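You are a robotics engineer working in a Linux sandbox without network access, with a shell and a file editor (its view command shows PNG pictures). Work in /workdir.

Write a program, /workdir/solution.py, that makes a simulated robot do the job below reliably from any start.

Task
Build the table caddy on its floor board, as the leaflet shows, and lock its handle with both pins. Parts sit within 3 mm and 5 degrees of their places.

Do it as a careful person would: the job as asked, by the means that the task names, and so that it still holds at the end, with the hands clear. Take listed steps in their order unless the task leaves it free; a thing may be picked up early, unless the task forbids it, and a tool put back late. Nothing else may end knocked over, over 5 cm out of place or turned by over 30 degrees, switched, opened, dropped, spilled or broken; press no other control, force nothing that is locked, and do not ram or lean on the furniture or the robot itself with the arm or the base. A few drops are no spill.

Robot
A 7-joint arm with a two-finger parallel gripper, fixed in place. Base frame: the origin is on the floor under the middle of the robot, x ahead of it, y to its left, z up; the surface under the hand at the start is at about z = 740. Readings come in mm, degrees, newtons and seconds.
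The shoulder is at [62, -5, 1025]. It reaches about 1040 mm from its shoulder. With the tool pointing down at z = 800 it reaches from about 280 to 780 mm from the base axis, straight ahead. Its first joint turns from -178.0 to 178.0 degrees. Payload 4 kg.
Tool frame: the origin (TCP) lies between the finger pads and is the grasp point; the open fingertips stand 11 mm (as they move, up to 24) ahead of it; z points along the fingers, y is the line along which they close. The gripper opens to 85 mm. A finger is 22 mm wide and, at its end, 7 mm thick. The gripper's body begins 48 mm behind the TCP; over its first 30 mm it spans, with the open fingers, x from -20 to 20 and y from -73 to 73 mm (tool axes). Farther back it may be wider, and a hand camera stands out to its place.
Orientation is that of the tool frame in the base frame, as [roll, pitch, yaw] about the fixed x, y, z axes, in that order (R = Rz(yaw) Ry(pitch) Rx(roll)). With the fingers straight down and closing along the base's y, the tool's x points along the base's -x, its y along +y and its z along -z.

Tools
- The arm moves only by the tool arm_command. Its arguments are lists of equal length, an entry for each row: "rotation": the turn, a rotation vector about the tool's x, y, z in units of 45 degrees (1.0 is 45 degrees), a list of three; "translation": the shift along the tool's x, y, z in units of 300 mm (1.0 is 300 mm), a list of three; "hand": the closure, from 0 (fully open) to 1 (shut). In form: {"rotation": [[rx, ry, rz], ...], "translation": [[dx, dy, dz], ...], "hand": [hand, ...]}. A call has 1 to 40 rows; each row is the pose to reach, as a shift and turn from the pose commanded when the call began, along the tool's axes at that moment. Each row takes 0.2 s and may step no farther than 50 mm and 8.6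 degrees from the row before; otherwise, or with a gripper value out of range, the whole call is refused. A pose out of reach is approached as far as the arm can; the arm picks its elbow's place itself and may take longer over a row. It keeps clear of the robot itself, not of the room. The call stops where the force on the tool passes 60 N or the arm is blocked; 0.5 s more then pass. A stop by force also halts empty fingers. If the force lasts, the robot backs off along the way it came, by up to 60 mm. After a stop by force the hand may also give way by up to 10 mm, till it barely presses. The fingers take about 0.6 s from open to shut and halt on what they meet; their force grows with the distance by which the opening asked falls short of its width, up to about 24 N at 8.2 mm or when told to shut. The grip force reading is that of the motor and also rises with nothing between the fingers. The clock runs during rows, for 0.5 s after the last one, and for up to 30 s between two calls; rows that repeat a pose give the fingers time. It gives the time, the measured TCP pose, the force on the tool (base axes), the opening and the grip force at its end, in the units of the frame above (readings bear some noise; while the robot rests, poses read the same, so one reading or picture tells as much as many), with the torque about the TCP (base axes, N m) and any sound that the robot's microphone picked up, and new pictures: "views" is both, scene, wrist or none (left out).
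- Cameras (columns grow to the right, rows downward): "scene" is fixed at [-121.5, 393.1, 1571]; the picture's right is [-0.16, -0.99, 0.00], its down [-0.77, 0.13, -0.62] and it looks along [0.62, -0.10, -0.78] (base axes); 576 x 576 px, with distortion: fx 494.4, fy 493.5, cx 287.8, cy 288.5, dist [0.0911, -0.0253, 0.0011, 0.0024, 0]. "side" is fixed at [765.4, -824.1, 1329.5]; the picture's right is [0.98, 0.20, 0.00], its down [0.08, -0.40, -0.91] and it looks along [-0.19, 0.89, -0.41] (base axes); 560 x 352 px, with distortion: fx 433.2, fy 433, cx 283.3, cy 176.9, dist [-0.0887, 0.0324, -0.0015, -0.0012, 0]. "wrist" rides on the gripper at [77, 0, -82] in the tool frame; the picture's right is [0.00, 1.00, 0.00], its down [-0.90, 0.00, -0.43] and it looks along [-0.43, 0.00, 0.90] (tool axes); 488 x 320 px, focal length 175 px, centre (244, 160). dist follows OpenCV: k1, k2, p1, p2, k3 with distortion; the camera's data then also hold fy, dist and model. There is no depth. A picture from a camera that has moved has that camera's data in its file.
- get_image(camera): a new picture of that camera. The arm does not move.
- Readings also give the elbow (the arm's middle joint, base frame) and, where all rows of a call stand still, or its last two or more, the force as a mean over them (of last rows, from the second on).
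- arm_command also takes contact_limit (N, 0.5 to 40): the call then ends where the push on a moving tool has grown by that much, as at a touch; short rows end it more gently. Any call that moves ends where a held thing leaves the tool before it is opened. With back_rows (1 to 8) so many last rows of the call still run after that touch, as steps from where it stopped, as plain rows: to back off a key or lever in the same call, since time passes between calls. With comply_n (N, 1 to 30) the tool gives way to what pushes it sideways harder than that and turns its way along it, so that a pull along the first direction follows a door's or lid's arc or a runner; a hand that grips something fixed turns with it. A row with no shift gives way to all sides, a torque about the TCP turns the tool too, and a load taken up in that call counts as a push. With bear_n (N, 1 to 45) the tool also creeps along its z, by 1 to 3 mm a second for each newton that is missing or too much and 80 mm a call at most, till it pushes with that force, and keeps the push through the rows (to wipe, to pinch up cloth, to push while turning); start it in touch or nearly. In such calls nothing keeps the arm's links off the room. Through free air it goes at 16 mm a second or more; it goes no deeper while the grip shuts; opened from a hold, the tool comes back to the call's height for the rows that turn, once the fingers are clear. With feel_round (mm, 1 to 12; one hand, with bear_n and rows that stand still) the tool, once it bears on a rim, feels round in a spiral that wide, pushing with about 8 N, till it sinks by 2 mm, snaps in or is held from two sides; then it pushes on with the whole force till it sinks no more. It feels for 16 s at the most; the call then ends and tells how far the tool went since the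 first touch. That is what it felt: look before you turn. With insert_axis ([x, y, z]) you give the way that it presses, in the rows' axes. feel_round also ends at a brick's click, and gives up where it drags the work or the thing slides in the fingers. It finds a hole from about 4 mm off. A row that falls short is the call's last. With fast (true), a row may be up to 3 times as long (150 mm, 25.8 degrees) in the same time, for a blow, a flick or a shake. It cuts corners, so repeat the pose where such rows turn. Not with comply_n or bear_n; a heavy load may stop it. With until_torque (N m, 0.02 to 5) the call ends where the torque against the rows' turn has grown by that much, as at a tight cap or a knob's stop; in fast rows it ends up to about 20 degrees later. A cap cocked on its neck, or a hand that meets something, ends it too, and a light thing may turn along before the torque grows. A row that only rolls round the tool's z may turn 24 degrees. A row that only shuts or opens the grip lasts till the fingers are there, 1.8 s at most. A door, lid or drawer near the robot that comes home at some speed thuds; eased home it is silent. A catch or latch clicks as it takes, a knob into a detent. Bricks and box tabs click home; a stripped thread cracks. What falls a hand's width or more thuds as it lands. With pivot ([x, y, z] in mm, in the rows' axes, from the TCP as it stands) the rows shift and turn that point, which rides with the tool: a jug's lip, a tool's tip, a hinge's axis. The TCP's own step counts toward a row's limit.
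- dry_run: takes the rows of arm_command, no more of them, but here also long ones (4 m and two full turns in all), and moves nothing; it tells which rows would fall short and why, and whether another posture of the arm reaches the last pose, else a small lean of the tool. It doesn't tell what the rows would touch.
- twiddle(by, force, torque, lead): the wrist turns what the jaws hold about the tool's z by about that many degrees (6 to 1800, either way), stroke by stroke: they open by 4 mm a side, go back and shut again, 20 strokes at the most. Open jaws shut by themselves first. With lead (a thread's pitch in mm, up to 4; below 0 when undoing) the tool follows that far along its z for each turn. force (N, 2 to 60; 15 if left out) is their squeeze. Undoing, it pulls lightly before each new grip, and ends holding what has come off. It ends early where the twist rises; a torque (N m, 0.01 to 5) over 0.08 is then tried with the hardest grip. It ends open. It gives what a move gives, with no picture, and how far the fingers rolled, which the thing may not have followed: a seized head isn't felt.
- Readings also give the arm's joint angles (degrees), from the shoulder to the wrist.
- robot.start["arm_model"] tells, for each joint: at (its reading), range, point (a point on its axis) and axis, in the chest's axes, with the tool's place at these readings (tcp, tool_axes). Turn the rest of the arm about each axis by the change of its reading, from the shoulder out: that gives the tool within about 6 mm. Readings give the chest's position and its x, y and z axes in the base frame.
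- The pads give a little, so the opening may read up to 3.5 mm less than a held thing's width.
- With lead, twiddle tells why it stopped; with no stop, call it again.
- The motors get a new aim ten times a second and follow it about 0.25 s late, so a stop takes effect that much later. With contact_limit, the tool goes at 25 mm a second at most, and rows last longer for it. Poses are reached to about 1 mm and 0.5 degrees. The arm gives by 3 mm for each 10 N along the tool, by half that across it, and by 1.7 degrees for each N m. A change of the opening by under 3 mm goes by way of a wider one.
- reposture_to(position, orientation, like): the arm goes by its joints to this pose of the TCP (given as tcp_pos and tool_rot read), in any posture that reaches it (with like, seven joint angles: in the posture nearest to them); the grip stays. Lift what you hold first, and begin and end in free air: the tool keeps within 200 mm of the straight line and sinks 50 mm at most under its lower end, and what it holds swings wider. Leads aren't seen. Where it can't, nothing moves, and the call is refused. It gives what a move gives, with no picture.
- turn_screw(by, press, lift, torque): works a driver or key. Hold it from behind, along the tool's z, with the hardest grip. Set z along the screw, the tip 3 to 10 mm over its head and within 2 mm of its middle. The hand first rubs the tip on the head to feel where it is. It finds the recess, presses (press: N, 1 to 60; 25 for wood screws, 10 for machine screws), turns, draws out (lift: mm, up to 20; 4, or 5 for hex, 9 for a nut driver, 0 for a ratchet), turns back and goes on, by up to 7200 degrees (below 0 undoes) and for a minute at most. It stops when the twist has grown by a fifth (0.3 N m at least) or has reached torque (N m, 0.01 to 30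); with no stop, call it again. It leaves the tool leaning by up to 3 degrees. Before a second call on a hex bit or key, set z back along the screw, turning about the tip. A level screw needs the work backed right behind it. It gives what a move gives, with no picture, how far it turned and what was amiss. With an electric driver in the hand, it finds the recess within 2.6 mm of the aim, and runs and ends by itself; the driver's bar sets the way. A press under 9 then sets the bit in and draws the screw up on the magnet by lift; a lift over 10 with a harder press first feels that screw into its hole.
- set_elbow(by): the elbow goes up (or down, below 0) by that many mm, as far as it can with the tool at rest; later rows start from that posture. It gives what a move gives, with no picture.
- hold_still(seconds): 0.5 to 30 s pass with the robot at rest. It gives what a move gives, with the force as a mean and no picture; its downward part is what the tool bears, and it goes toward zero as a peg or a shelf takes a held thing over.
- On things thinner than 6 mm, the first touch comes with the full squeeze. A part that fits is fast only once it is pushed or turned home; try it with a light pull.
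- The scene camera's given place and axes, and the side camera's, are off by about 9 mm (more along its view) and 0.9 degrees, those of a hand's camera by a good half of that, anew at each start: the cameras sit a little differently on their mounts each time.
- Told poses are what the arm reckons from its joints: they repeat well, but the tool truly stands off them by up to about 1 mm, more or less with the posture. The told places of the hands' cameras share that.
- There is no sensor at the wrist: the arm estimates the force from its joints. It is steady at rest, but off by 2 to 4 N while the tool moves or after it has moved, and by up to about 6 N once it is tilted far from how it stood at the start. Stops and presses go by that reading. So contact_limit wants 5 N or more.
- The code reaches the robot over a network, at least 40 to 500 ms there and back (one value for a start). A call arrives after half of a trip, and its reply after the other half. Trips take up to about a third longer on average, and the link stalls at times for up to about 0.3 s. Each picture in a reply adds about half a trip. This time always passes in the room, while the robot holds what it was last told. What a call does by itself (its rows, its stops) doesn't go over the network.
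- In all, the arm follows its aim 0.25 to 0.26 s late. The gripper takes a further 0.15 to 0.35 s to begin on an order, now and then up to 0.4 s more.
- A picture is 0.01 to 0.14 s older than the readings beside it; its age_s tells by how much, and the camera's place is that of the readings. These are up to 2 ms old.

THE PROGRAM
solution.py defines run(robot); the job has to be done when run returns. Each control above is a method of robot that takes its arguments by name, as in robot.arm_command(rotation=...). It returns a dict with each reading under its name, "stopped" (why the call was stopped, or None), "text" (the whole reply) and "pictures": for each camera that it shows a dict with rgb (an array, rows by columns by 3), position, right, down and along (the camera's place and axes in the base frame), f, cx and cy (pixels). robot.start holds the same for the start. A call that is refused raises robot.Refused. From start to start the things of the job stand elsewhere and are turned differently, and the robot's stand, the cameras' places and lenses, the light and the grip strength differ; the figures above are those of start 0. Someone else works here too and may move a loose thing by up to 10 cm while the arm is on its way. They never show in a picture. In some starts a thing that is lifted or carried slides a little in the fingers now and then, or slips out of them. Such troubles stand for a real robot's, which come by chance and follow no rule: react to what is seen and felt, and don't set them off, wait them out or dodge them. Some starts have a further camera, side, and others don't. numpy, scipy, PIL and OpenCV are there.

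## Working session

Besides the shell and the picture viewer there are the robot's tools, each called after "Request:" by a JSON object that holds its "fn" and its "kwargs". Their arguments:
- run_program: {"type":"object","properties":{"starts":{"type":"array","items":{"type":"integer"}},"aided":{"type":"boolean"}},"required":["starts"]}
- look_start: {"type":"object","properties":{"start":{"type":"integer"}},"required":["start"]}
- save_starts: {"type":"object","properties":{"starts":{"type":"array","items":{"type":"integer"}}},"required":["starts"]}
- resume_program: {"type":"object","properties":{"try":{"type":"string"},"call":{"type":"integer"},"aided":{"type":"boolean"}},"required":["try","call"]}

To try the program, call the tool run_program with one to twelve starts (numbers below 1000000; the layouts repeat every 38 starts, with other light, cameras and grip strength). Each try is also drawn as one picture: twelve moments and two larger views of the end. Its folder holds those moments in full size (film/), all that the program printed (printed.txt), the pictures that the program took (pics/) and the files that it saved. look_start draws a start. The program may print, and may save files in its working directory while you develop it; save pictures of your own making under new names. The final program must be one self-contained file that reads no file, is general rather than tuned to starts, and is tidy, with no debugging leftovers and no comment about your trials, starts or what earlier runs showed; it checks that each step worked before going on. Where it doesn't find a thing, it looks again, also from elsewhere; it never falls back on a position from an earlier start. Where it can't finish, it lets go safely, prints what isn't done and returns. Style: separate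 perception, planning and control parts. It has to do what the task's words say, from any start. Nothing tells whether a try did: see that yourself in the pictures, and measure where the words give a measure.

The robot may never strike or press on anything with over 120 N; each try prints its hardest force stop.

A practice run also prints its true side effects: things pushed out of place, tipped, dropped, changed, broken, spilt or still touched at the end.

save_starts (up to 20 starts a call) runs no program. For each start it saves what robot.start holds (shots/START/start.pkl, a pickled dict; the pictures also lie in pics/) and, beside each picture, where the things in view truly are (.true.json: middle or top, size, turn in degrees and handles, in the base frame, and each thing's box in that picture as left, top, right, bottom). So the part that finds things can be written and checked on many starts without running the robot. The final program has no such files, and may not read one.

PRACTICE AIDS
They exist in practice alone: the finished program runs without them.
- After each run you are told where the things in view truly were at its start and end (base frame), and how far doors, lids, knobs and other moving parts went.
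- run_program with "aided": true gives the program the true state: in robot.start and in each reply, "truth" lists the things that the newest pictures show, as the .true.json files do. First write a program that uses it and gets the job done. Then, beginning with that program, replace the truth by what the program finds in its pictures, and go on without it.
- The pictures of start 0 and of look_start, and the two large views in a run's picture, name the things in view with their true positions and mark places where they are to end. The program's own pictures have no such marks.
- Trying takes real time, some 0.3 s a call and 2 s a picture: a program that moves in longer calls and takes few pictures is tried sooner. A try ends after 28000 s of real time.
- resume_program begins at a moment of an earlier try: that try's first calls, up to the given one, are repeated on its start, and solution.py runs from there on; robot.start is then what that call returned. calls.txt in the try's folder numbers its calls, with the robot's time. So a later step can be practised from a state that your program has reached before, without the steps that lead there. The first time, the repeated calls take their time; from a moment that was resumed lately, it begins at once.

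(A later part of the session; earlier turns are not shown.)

```bash
cd /workdir; cat > lg.sh <<'EOF'
#!/bin/bash
# lg.sh run [from] [to]
awk -v a=${2:-0} -v b=${3:-99999} '{n=substr($0,2,index($0,"]")-2); split(n,x," "); if (substr($0,1,1)!="[" || (x[1]>=a && x[1]<=b)) print}' runs/$1/log.txt | grep -v "arm_command.*w [0-9.]* *$" | grep -v set_elbow | sed 's/  */ /g; s/\[ /[/g; s/stopped in row//; s/: the force on the tool.*/ touch/' | awk '!s[$0]++' | cut -c1-160
EOF
./lg.sh 010_start0 275 382; echo; ./lg.sh 010_start4 296 428 | grep -v "floor board True"
```

```text
[275 422] taken w 7.6 [63.8 43.6 3.4 75.8 -2.1 60.9 -8.8]
[275 422] PUT handle bar [106. 0. 8. -0. -0. -90.] w8 tip[-4. 0. 20.] tilt0
[279 429] hold pin 2 True slid [0. -0.17 -0.06 0.05 1.03 -0.03] wr0.73/25 sc0.93/14 err [0.1 -0.9 0.1] tilt 5
[279 429] follow_up handle bar True moved [-0.28 -0.68 -0.13 0.07 0.02 0.02] barx -1.2 wr0.97/91 sc0.98/84 err [-1. 0. -0.5] tilt 0
[283 432] hold pin 2 True slid [1.14 0.08 0.04 -0.03 2.75 -0.01] wr0.70/27 sc1.00/13 err [-2. 0.7 -0.1] tilt 5
[283 432] follow_up handle bar True moved [-0.14 0.13 0.31 -0.03 0.09 0.05] barx -1.5 wr0.94/95 sc0.98/83 err [-0.8 0.1 -0.2] tilt 0
[287 435] hold pin 2 True slid [0.83 -0.04 0.64 -0.11 1.71 -0. ] wr0.80/25 sc0.85/13 err [-0.5 0.7 -0.7] tilt 6
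[287 435] follow_up handle bar True moved [-0.01 -0.23 -0.03 -0.18 0.06 0.01] barx -1.5 wr0.95/97 sc0.99/83 err [-1. 0.2 -0.2] tilt 0
[291 438] hold pin 2 True slid [1.98 0.14 -1.85 0.04 4.57 0.03] wr0.70/27 sc0.85/13 err [-3.8 0.9 1.5] tilt 5
[291 438] TROUBLE the pin 2 has slid too far in the fingers
[291 438] PUT end kit [70. 20. 26. 0. 0. 90.] w8 tip[-8. -0. 19.] tilt4
[295 450] hold pin 2 True slid [2.26 -0.23 -1.86 -0.29 -1.7 -0.07] wr0.70/27 sc1.00/4 err [-0.5 0.4 1.9] tilt 4
[295 450] follow_up end kit True moved [-0.19 -0.25 0.05 -0.02 0.06 0.09] barx -1.5 wr0.92/255 sc0.91/213 
[299 454] hold pin 2 True slid [2.84 0.45 -3.46 -0.04 0.65 0.07] wr0.64/26 sc0.50/2 err [1.7 1.8 3. ] tilt 2
[299 454] follow_up end kit True moved [-0.05 -0.09 -0.29 0.03 0.05 -0.07] barx -1.5 wr0.89/238 sc0.90/213 
[303 457] hold pin 2 True slid [2.27 -0.13 -3.54 -0.36 -2.7 -0.06] wr0.72/27 sc1.00/3 err [-0.4 -0.8 3.1] tilt 0
[303 457] follow_up end kit True moved [0.21 0.24 0.1 -0.03 0.03 0.04] barx -1.5 wr0.92/247 sc0.92/212 
[307 460] hold pin 2 True slid [1.51 0.23 -0.98 -0.12 -0.4 0.03] wr0.79/25 sc1.00/2 err [0.2 -0. 0.6] tilt 3
[307 460] follow_up end kit True moved [-0.01 -0. -0.06 0. 0.03 0.02] barx -1.5 wr0.92/238 sc0.90/213 
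[313 469] arm_command 6 [325.1 493.9 818.8] F [-0.4 1.2 1.6] w 7.6  6 touch
[313 469] pushed: short 1.5 off [-0.41 -0.3 1.49 -0.19 0.19 -0.11] [63.9 46.4 4.2 79.9 -3.8 53.4 -7.1]
[318 474] follow_up pin 2 True moved [-1.16 -0.24 0.1 -0.23 -0.53 -0.02] barx -1.5 wr0.91/22 sc1.00/7 err [-0.4 -1. -0.7] tilt 0
[318 474] TAKE handle bar w16 tip[-22. 0. -10.] tilt0
[323 481] follow_up handle bar True moved [0.23 0.85 -0.16 -0.07 -0.06 0.03] barx -1.4 wr1.00/119 sc0.97/79 err [-0.3 -0.3 -0.4] tilt 0
[329 491] taken w 15.8 [38.6 42.5 1.7 68.3 -0.9 69.4 33.2]
[332 492] hold handle bar True slid [-0.63 0.11 0.08 -0.05 -0.07 -0.11] wr0.88/71 sc0.97/69 err [-0.4 -0.6 -0.5] tilt 0
[336 495] follow_up floor board True moved [-0.28 0.14 -0.11 -0.01 0.01 -0.06] wr0.92/12 sc0.94/85 err [-0.4 -0.9 -0.2] tilt 0
[345 516] follow_up handle bar True moved [0.17 0.18 0.03 -0.01 0.03 -0.08] barx -0.1 wr0.96/118 sc0.96/79 err [-0.4 -0.6 -0.2] tilt 0
[345 516] TAKE pin 1 w16 tip[0. -8. 6.] tilt0
[350 525] follow_up pin 1 True moved [0.37 0.52 0.21 -0.36 0.32 0.66] barx -0.1 wr0.83/24 sc1.00/10 err [-0.2 -0.9 -0.2] tilt 0
[357 537] taken w 15.8 [76.9 37.3 22.4 94.7 -16.5 51.7 -86.1]
[357 537] PUT handle bar [-106. 0. 8. -0. -0. -90.] w16 tip[0. -8. 6.] tilt0
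[361 544] hold pin 1 True slid [-0.68 -0.05 -0.36 0. -1.13 0.02] wr0.70/22 sc0.82/11 err [-1. -0.7 0.3] tilt 5
[361 544] follow_up handle bar True moved [-0.24 -0.17 -0.22 0.21 0.1 0.1 ] barx -0.7 wr0.97/36 sc0.99/78 err [-0.5 -0.4 -0.4] tilt 0
[365 547] hold pin 1 True slid [0.59 -0.24 9.56 0.08 -30.44 0.04] wr0.67/12 sc0.68/13 err [-3.9 -10.4 -1.5] tilt 5
[365 547] follow_up handle bar True moved [0.68 9.01 3. 0.36 0.19 0.02] barx -0.1 wr0.39/23 sc0.95/81 err [7.8 -4. 2.6] tilt 0
[365 547] TROUBLE the handle bar has shifted
[365 547] PUT handle bar [106. 0. 8. 0. 0. 90.] w16 tip[0. -15. 17.] tilt30
[371 560] hold pin 1 True slid [4.41 0.17 5.32 -0.11 -12.63 -0.01] wr0.91/19 sc1.00/4 err [-0.2 -0.2 -3.2] tilt 25
[371 560] TROUBLE the pin 1 has slid too far in the fingers
[371 560] PUT end kit [70. -60. 26. 0. 0. 90.] w16 tip[-0. -7. 10.] tilt12
[375 571] hold pin 1 True slid [6.64 0.71 -4.56 -0.29 -2.06 0.01] wr0.95/20 sc0.00/0 err [2.4 -3.2 6.1] tilt 12
[375 571] TROUBLE the pin 1 has slid too far in the fingers
[375 571] TROUBLE no way to bring the pin 1 to its place
[375 571] TROUBLE no place to set the pin 1 down
[376 604] arm_command 26 [282. 433.9 829.6] F [-2. 1.2 1.7] w 15.8  8 touch
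[381 609] follow_up pin 1 False moved [0. 0. 0. 0. 0. 0.] barx -0.1 wr0.58/30 sc0.50/2 err [25.5 -22.1 40.3] tilt 124
[381 609] TROUBLE the pin 1 is not where it was
[382 613] cpu 140.448983804

[297 476] follow_up pin 2 True moved [-1.01 0.36 0.08 0.44 -0.17 -0.46] barx -0.4 wr0.74/19 sc1.00/11 err [-0.9 -1.4 -0.2] tilt 0
[304 489] taken w 16.0 [89.6 46.4 24.3 73.5 -19.5 63.7 -122.9]
[304 489] PUT handle bar [106. 0. 8. 0. 0. 90.] w16 tip[0. 8. 20.] tilt0
[306 496] TROUBLE the arm did not get through (out of reach)
[306 496] PUT handle bar [106. 0. 8. 0. 0. 90.] w16 tip[0. 8. 20.] tilt0
[308 499] TROUBLE the arm did not get through (out of reach)
[308 499] PUT handle bar [106. 0. 8. 0. 0. 90.] w16 tip[0. 8. 20.] tilt0
[310 502] TROUBLE the arm did not get through (out of reach)
[310 502] PUT handle bar [106. 0. 8. 0. 0. 90.] w16 tip[0. 8. 20.] tilt0
[312 504] TROUBLE the arm did not get through (out of reach)
[312 504] PUT handle bar [-106. 0. 8. 0. 0. 90.] w16 tip[0. 8. 20.] tilt0
[316 509] hold pin 2 True slid [-0.48 -0.03 0.48 0.01 -0.97 -0.01] wr1.00/30 sc0.88/8 err [-0.8 -1.4 -1. ] tilt 5
[316 509] follow_up handle bar True moved [-0.07 0.09 -0.4 0.3 -0.01 0.01] barx -0.2 wr0.97/72 sc0.94/73 err [-0.5 -1.5 -0.6] tilt 0
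[320 513] hold pin 2 True slid [-0.55 0.29 0.56 -0.15 -0.85 0. ] wr0.86/28 sc0.75/8 err [-0.9 -1.8 -1.2] tilt 6
[320 513] follow_up handle bar True moved [-0.19 -0.14 0.03 0.25 0.06 -0.09] barx -0.4 wr0.99/69 sc0.93/72 err [-0.6 -1.7 -0.6] tilt 0
[327 523] arm_command 5 [297.5 386. 951.8] F [1.8 -1.4 0.5] w 16.0  5 touch
[327 523] pushed: short -1.1 off [-0.12 -1.22 -1.08 -0.21 -0.02 0.04] [85.8 27.4 41. 95.1 -20. 64.2 -0.7]
[332 528] follow_up pin 2 True moved [0.34 0.02 -0.43 -0.76 0.4 0.04] barx 0.0 wr1.00/13 sc0.94/16 err [-0.7 -1.6 -0.9] tilt 0
[332 528] TAKE pin 1 w8 tip[-4. 0. 20.] tilt1
[338 539] follow_up pin 1 True moved [-0.3 -0.32 0.15 -1.14 -0.51 -0.34] barx 0.0 wr0.90/20 sc1.00/15 err [-0.5 -1.4 -0.1] tilt 0
[345 552] taken w 7.4 [82.9 38.3 -1.3 86.6 1.7 55.2 126. ]
[345 552] PUT handle bar [106. 0. 8. 0. 0. 90.] w8 tip[-4. 0. 20.] tilt0
[348 563] TROUBLE the arm did not get through (out of reach)
[348 563] PUT handle bar [106. 0. 8. 0. 0. 90.] w8 tip[-4. 0. 20.] tilt0
[350 565] TROUBLE the arm did not get through (out of reach)
[350 565] PUT handle bar [106. 0. 8. 0. 0. 90.] w8 tip[-4. 0. 20.] tilt0
[352 568] TROUBLE the arm did not get through (out of reach)
[352 568] PUT handle bar [106. 0. 8. 0. 0. 90.] w8 tip[-4. 0. 20.] tilt0
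[354 570] TROUBLE the arm did not get through (out of reach)
[354 570] PUT end kit [70. -60. 26. 0. 0. 90.] w8 tip[-4. 0. 20.] tilt0
[359 585] hold pin 1 True slid [-0.35 0.09 -2.47 -0.07 0.29 -0.01] wr1.00/8 sc1.00/8 err [-1.4 -1.4 2.4] tilt 1
[359 585] follow_up end kit True moved [-0.05 0.47 0.22 0.03 0.02 0.03] barx 0.0 wr0.94/222 sc0.89/254 
[363 588] hold pin 1 True slid [-0.74 0.07 1.16 0.03 -0.77 0. ] wr0.90/10 sc1.00/7 err [0.2 -0.7 -1.1] tilt 0
[363 588] follow_up end kit True moved [-0.1 0.16 -0.48 0.01 -0.02 0.02] barx 0.0 wr0.90/167 sc0.86/247 
[367 592] hold pin 1 True slid [-0.7 -0.05 0.64 0.04 -0.24 -0.01] wr0.80/10 sc1.00/7 err [-0.9 -1.2 -0.4] tilt 1
[367 592] follow_up end kit True moved [0.19 -0.26 0.27 0.02 -0.02 0.01] barx 0.0 wr0.90/161 sc0.85/247 
[373 601] arm_command 6 [119.8 513.9 819. ] F [-1. 0. -0.8] w 7.4  6 touch
[373 601] pushed: short -0.6 off [0.06 -0.16 -0.61 0.27 -0.19 -0.21] [84.4 41.9 2.3 89.7 -2.5 48.2 130. ]
[378 606] follow_up pin 1 True moved [-0.08 0.05 0.04 -0.77 -0.6 -0.34] barx 0.0 wr0.95/20 sc1.00/13 err [-0.2 -1.2 -0.2] tilt 0
[378 606] TAKE pin 1 w8 tip[-4. 0. 20.] tilt1
[385 618] follow_up pin 1 True moved [-0.25 -0.61 0.16 0.49 0.43 0.27] barx 0.0 wr1.00/20 sc1.00/14 err [-0. -1.8 -0. ] tilt 0
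[392 630] taken w 7.4 [97.1 39.3 23. 87.4 -17.1 57. -38.5]
[392 630] PUT handle bar [106. 0. 8. 0. 0. 90.] w8 tip[-4. 0. 20.] tilt0
[394 641] TROUBLE the arm did not get through (out of reach)
[394 641] PUT handle bar [106. 0. 8. 0. 0. 90.] w8 tip[-4. 0. 20.] tilt0
[396 649] TROUBLE the arm did not get through (out of reach)
[396 649] PUT handle bar [106. 0. 8. 0. 0. 90.] w8 tip[-4. 0. 20.] tilt0
[398 651] TROUBLE the arm did not get through (out of reach)
[398 651] PUT handle bar [106. 0. 8. 0. 0. 90.] w8 tip[-4. 0. 20.] tilt0
[400 653] TROUBLE the arm did not get through (out of reach)
[400 653] TROUBLE no way to bring the pin 1 to its place
[400 653] PUT end kit [70. -60. 26. 0. 0. 90.] w8 tip[-4. 0. 20.] tilt0
[404 689] hold pin 1 True slid [-0.49 0.05 -0.07 -0.1 -0.3 0. ] wr0.94/17 sc1.00/9 err [-1.3 -1.8 -0.6] tilt 0
[404 689] follow_up end kit True moved [-0.16 -0.53 0.31 0.02 0.01 -0.04] barx 0.0 wr0.94/235 sc0.86/254 
[408 692] hold pin 1 True slid [0.27 0.12 0.17 -0.16 0.88 -0.01] wr0.95/20 sc1.00/7 err [-0.2 -1.3 -0.3] tilt 0
[408 692] follow_up end kit True moved [-0.09 0.17 -0.11 -0.01 0. 0. ] barx 0.0 wr0.97/246 sc0.84/248 
[412 696] hold pin 1 True slid [-0.51 0.14 0.88 -0.1 -0.51 0.02] wr0.82/17 sc0.78/9 err [-1.3 -1.9 -0.8] tilt 1
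[412 696] follow_up end kit True moved [0.31 0.12 -0. -0.01 0.01 -0. ] barx 0.0 wr0.95/243 sc0.84/246 
[416 698] hold pin 1 True slid [0.22 -0. 0.12 -0.19 0.24 -0.02] wr0.76/21 sc1.00/7 err [-0.8 -1.1 -0.4] tilt 0
[416 698] follow_up end kit True moved [-0.32 -0.23 -0.04 0. 0. 0.01] barx 0.0 wr0.95/241 sc0.84/248 
[422 708] arm_command 5 [120.2 513.8 820.1] F [1.3 -1.4 -0.6] w 7.4  5 touch
[422 708] pushed: short -0.1 off [-0.29 -0.42 -0.1 0.06 0.3 -0.21] [80.8 42.3 -3. 89. 1.6 49. -53.1]
[427 713] follow_up pin 1 True moved [-0.48 -0.39 -0.04 0.62 0.1 0.27] barx 0.0 wr1.00/18 sc1.00/15 err [-0.6 -1.2 -0.1] tilt 0
[428 716] cpu 110.671979239
```

```bash
cd /workdir && python - <<'EOF'
import cv2,numpy as np
R='runs/010_start0/'
ims=[cv2.imread(R+f'{f}.jpg') for f in ['o283_hold','o361_hold','o365_hold']]
out=[]
for im in ims:
    a=cv2.resize(im[200:480,340:640],None,fx=2,fy=2,interpolation=cv2.INTER_CUBIC); b=im[40:600,976:]
    out.append(np.hstack([a,b]))
cv2.imwrite('v/a.jpg',np.vstack(out))
EOF
./lg.sh 010_start24 150 200; ./lg.sh 010_start2 145 243 | grep -v "hold.*True"
```

```text
[151 243] follow_up side rail 2 True moved [0.29 0.07 -0.51 0.03 -0.01 0.06] wr0.97/146 sc0.99/87 err [1.2 -0. -1.1] tilt 0
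[158 256] taken w 8.0 [19.3 56.4 17. 58.7 -15.5 66.9 28.6]
[158 256] PUT floor board [0. 42. 42. 0. 0. 0.] w8 tip[-20. 0. -8.] tilt0
[162 264] hold side rail 2 True slid [0.04 0.56 -1.15 -0.03 -0.19 -0.04] wr0.96/121 sc0.94/69 err [1. -0. 0.4] tilt 0
[162 264] follow_up floor board True moved [0.28 0.16 -0.14 -0.09 0.02 -0.06] wr0.24/59 sc0.99/101 err [1.2 0.3 -0.8] tilt 0
[166 268] hold side rail 2 True slid [0.03 0.37 -1.21 -0.1 -0.04 -0.1 ] wr0.98/121 sc0.95/67 err [1.2 0.4 -0.2] tilt 0
[166 268] follow_up floor board False moved [0. 0. 0. 0. 0. 0.] wr0.17/60 sc0.99/101 err [1.2 0.3 -0.8] tilt 0
[166 268] TROUBLE the floor board is not where it was
[166 268] SEEK floor board [428.24 460.3 747.17]
[176 280] follow_up floor board True moved [0. -0.38 -0.51 0.06 -0.01 0.04] wr0.77/111 sc0.99/101 wr0.94/55 err [1.5 0. -1.3] tilt 0
[176 280] PUT floor board [0. 42. 42. 0. 0. 0.] w8 tip[-20. 0. -8.] tilt0
[180 288] hold side rail 2 True slid [1.87 0.51 3.19 -0.03 -4.1 -0.12] wr0.97/126 sc0.97/70 err [1.8 0.3 0.7] tilt 4
[180 288] TROUBLE the side rail 2 has slid too far in the fingers
[180 288] PUT None [626.5 252.38 765.91 0. 0. 45. ] w8 tip[-20. -0. -5.] tilt4
[184 299] hold side rail 2 True slid [1.54 0.8 3.54 0.14 -3.97 -0.08] wr0.98/127 sc1.00/72 err [0.9 -0.1 0.7] tilt 0
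[188 303] hold side rail 2 True slid [2.12 0.45 3.08 0.2 -4. -0.08] wr0.99/125 sc1.00/69 err [1.3 0.3 0.6] tilt 0
[190 307] arm_command 5 [610.8 237.3 787.4] F [-0.9 0.1 -0.5] w 8.0  5 touch
[190 307] pushed: short 2.2 off [0.54 -0.11 2.22 -0.2 -0.16 -0.05] [28.8 51.5 11.8 76.5 -14. 49.3 32.1]
[195 312] follow_up side rail 2 True moved [0.08 -0.32 1.12 0.6 -0.02 0.01] wr0.98/149 sc1.00/87 err [0.8 0.2 0. ] tilt 0
[195 312] TAKE side rail 2 w8 tip[20. 0. -8.] tilt1
[200 318] follow_up side rail 2 True moved [-0.15 -0.38 0.78 -0.16 0.02 0.02] wr0.98/143 sc0.99/88 err [1. -0.2 0.8] tilt 0
[147 276] taken w 7.9 [15.5 47. 12.5 78.4 -11.3 55.7 41.5]
[147 276] PUT floor board [0. 42. 42. 0. 0. 180.] w8 tip[-20. 0. -8.] tilt0
[151 281] follow_up floor board True moved [-0.09 -8.82 0.97 0.6 0.1 4.22] wr0.90/31 sc0.96/94 err [-0.4 0.4 1. ] tilt 0
[155 285] TROUBLE the side rail 2 has slid too far in the fingers
[155 285] PUT None [479.44 272.42 758. 0. 0. 45. ] w8 tip[-20. 0. 10.] tilt6
[165 304] arm_command 5 [464.3 256.2 791.4] F [1.5 1. 0.8] w 7.9  5 touch
[165 304] pushed: short -0.2 off [0.22 -0.93 -0.18 0.06 0.06 -0.06] [37.2 38.8 9.2 105.3 -14.5 31.7 26.4]
[170 310] follow_up side rail 2 True moved [0.42 -0.68 0.89 -0.08 0.06 -0.04] wr0.97/210 sc0.90/85 err [0.2 0.2 0.9] tilt 0
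[170 310] TAKE side rail 2 w8 tip[20. 0. -8.] tilt0
[175 316] follow_up side rail 2 True moved [-0.61 -0.25 0.2 0.15 -0.07 -0.01] wr1.00/198 sc0.90/78 err [-0. -0.4 1.1] tilt 0
[182 330] taken w 7.9 [40. 44.8 11.3 89.7 -10.9 47. 20.5]
[182 330] PUT floor board [0. 42. 42. 0. 0. 180.] w8 tip[20. 0. -8.] tilt1
[186 335] follow_up floor board True moved [-0.09 -9.63 -0.5 -0.58 0. 4.77] wr0.81/42 sc0.95/97 err [0.2 -0.5 0.4] tilt 0
[186 335] TROUBLE the floor board has shifted
[186 335] PUT floor board [0. 42. 42. 0. 0. 180.] w8 tip[20. 0. -8.] tilt0
[190 340] follow_up floor board True moved [-0.12 -0.34 -0.34 0.01 -0.02 0.09] wr1.00/49 sc0.97/97 err [0.1 -0.2 0.1] tilt 0
[194 344] follow_up floor board True moved [-0.17 0.08 0.2 0.02 -0.01 -0.03] wr0.98/49 sc0.96/97 err [0.3 -0.1 0.3] tilt 0
[198 349] follow_up floor board True moved [0.27 0.18 -0.02 0.01 -0.01 0.02] wr0.98/50 sc0.96/97 err [0.2 -0.4 0.2] tilt 0
[205 362] arm_command 5 [468. 395.6 814.6] F [0. 1.7 3.3] w 7.9  5 touch
[205 362] pushed: short 0.8 off [0.67 -0.2 0.85 -0.27 0.01 -0.07] [51.1 48.4 13.2 77.4 -11.7 55.9 3.2]
[210 368] follow_up side rail 2 True moved [0.53 -0.39 0.19 -0.28 0.01 -0.12] wr0.99/190 sc0.95/47 err [0.3 -1. 0.5] tilt 0
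[210 368] TAKE divider w8 tip[0. 0. -3.] tilt0
[215 378] follow_up divider True moved [-0.77 -0.14 0.66 0.24 0.06 -0.17] wr1.00/119 sc0.90/21 err [0.1 -1. 0.5] tilt 0
[222 393] taken w 7.9 [75.4 42.7 -9.7 86.9 8.8 50.8 42.6]
[222 393] PUT floor board [0. 0. 42. 0. 0. 90.] w8 tip[0. 0. -3.] tilt0
[226 399] follow_up floor board True moved [-0.09 -0.07 0.23 -0.07 -0.05 0.03] wr0.94/83 sc0.96/77 err [0.4 -0.4 0.6] tilt 0
[230 404] follow_up floor board True moved [-0.08 -0.11 -0.02 -0.05 0.01 0. ] wr0.92/92 sc0.95/77 err [0.4 -0.3 0.6] tilt 0
[237 418] arm_command 5 [426.6 414.1 819.2] F [1.8 0.2 3.1] w 7.9  5 touch
[237 418] pushed: short -0.3 off [0.67 0.04 -0.28 0. 0.02 -0.02] [43.9 46.3 -8.1 81. 7.5 53.2 74.6]
[242 424] follow_up divider True moved [0.59 -0.32 -0.09 0.05 -0.01 -0.04] wr1.00/116 sc0.93/27 err [-0.5 -1. 0.5] tilt 0
[242 424] TROUBLE no way to bring the handle bar to its place
[243 458] cpu 559.885628321
```

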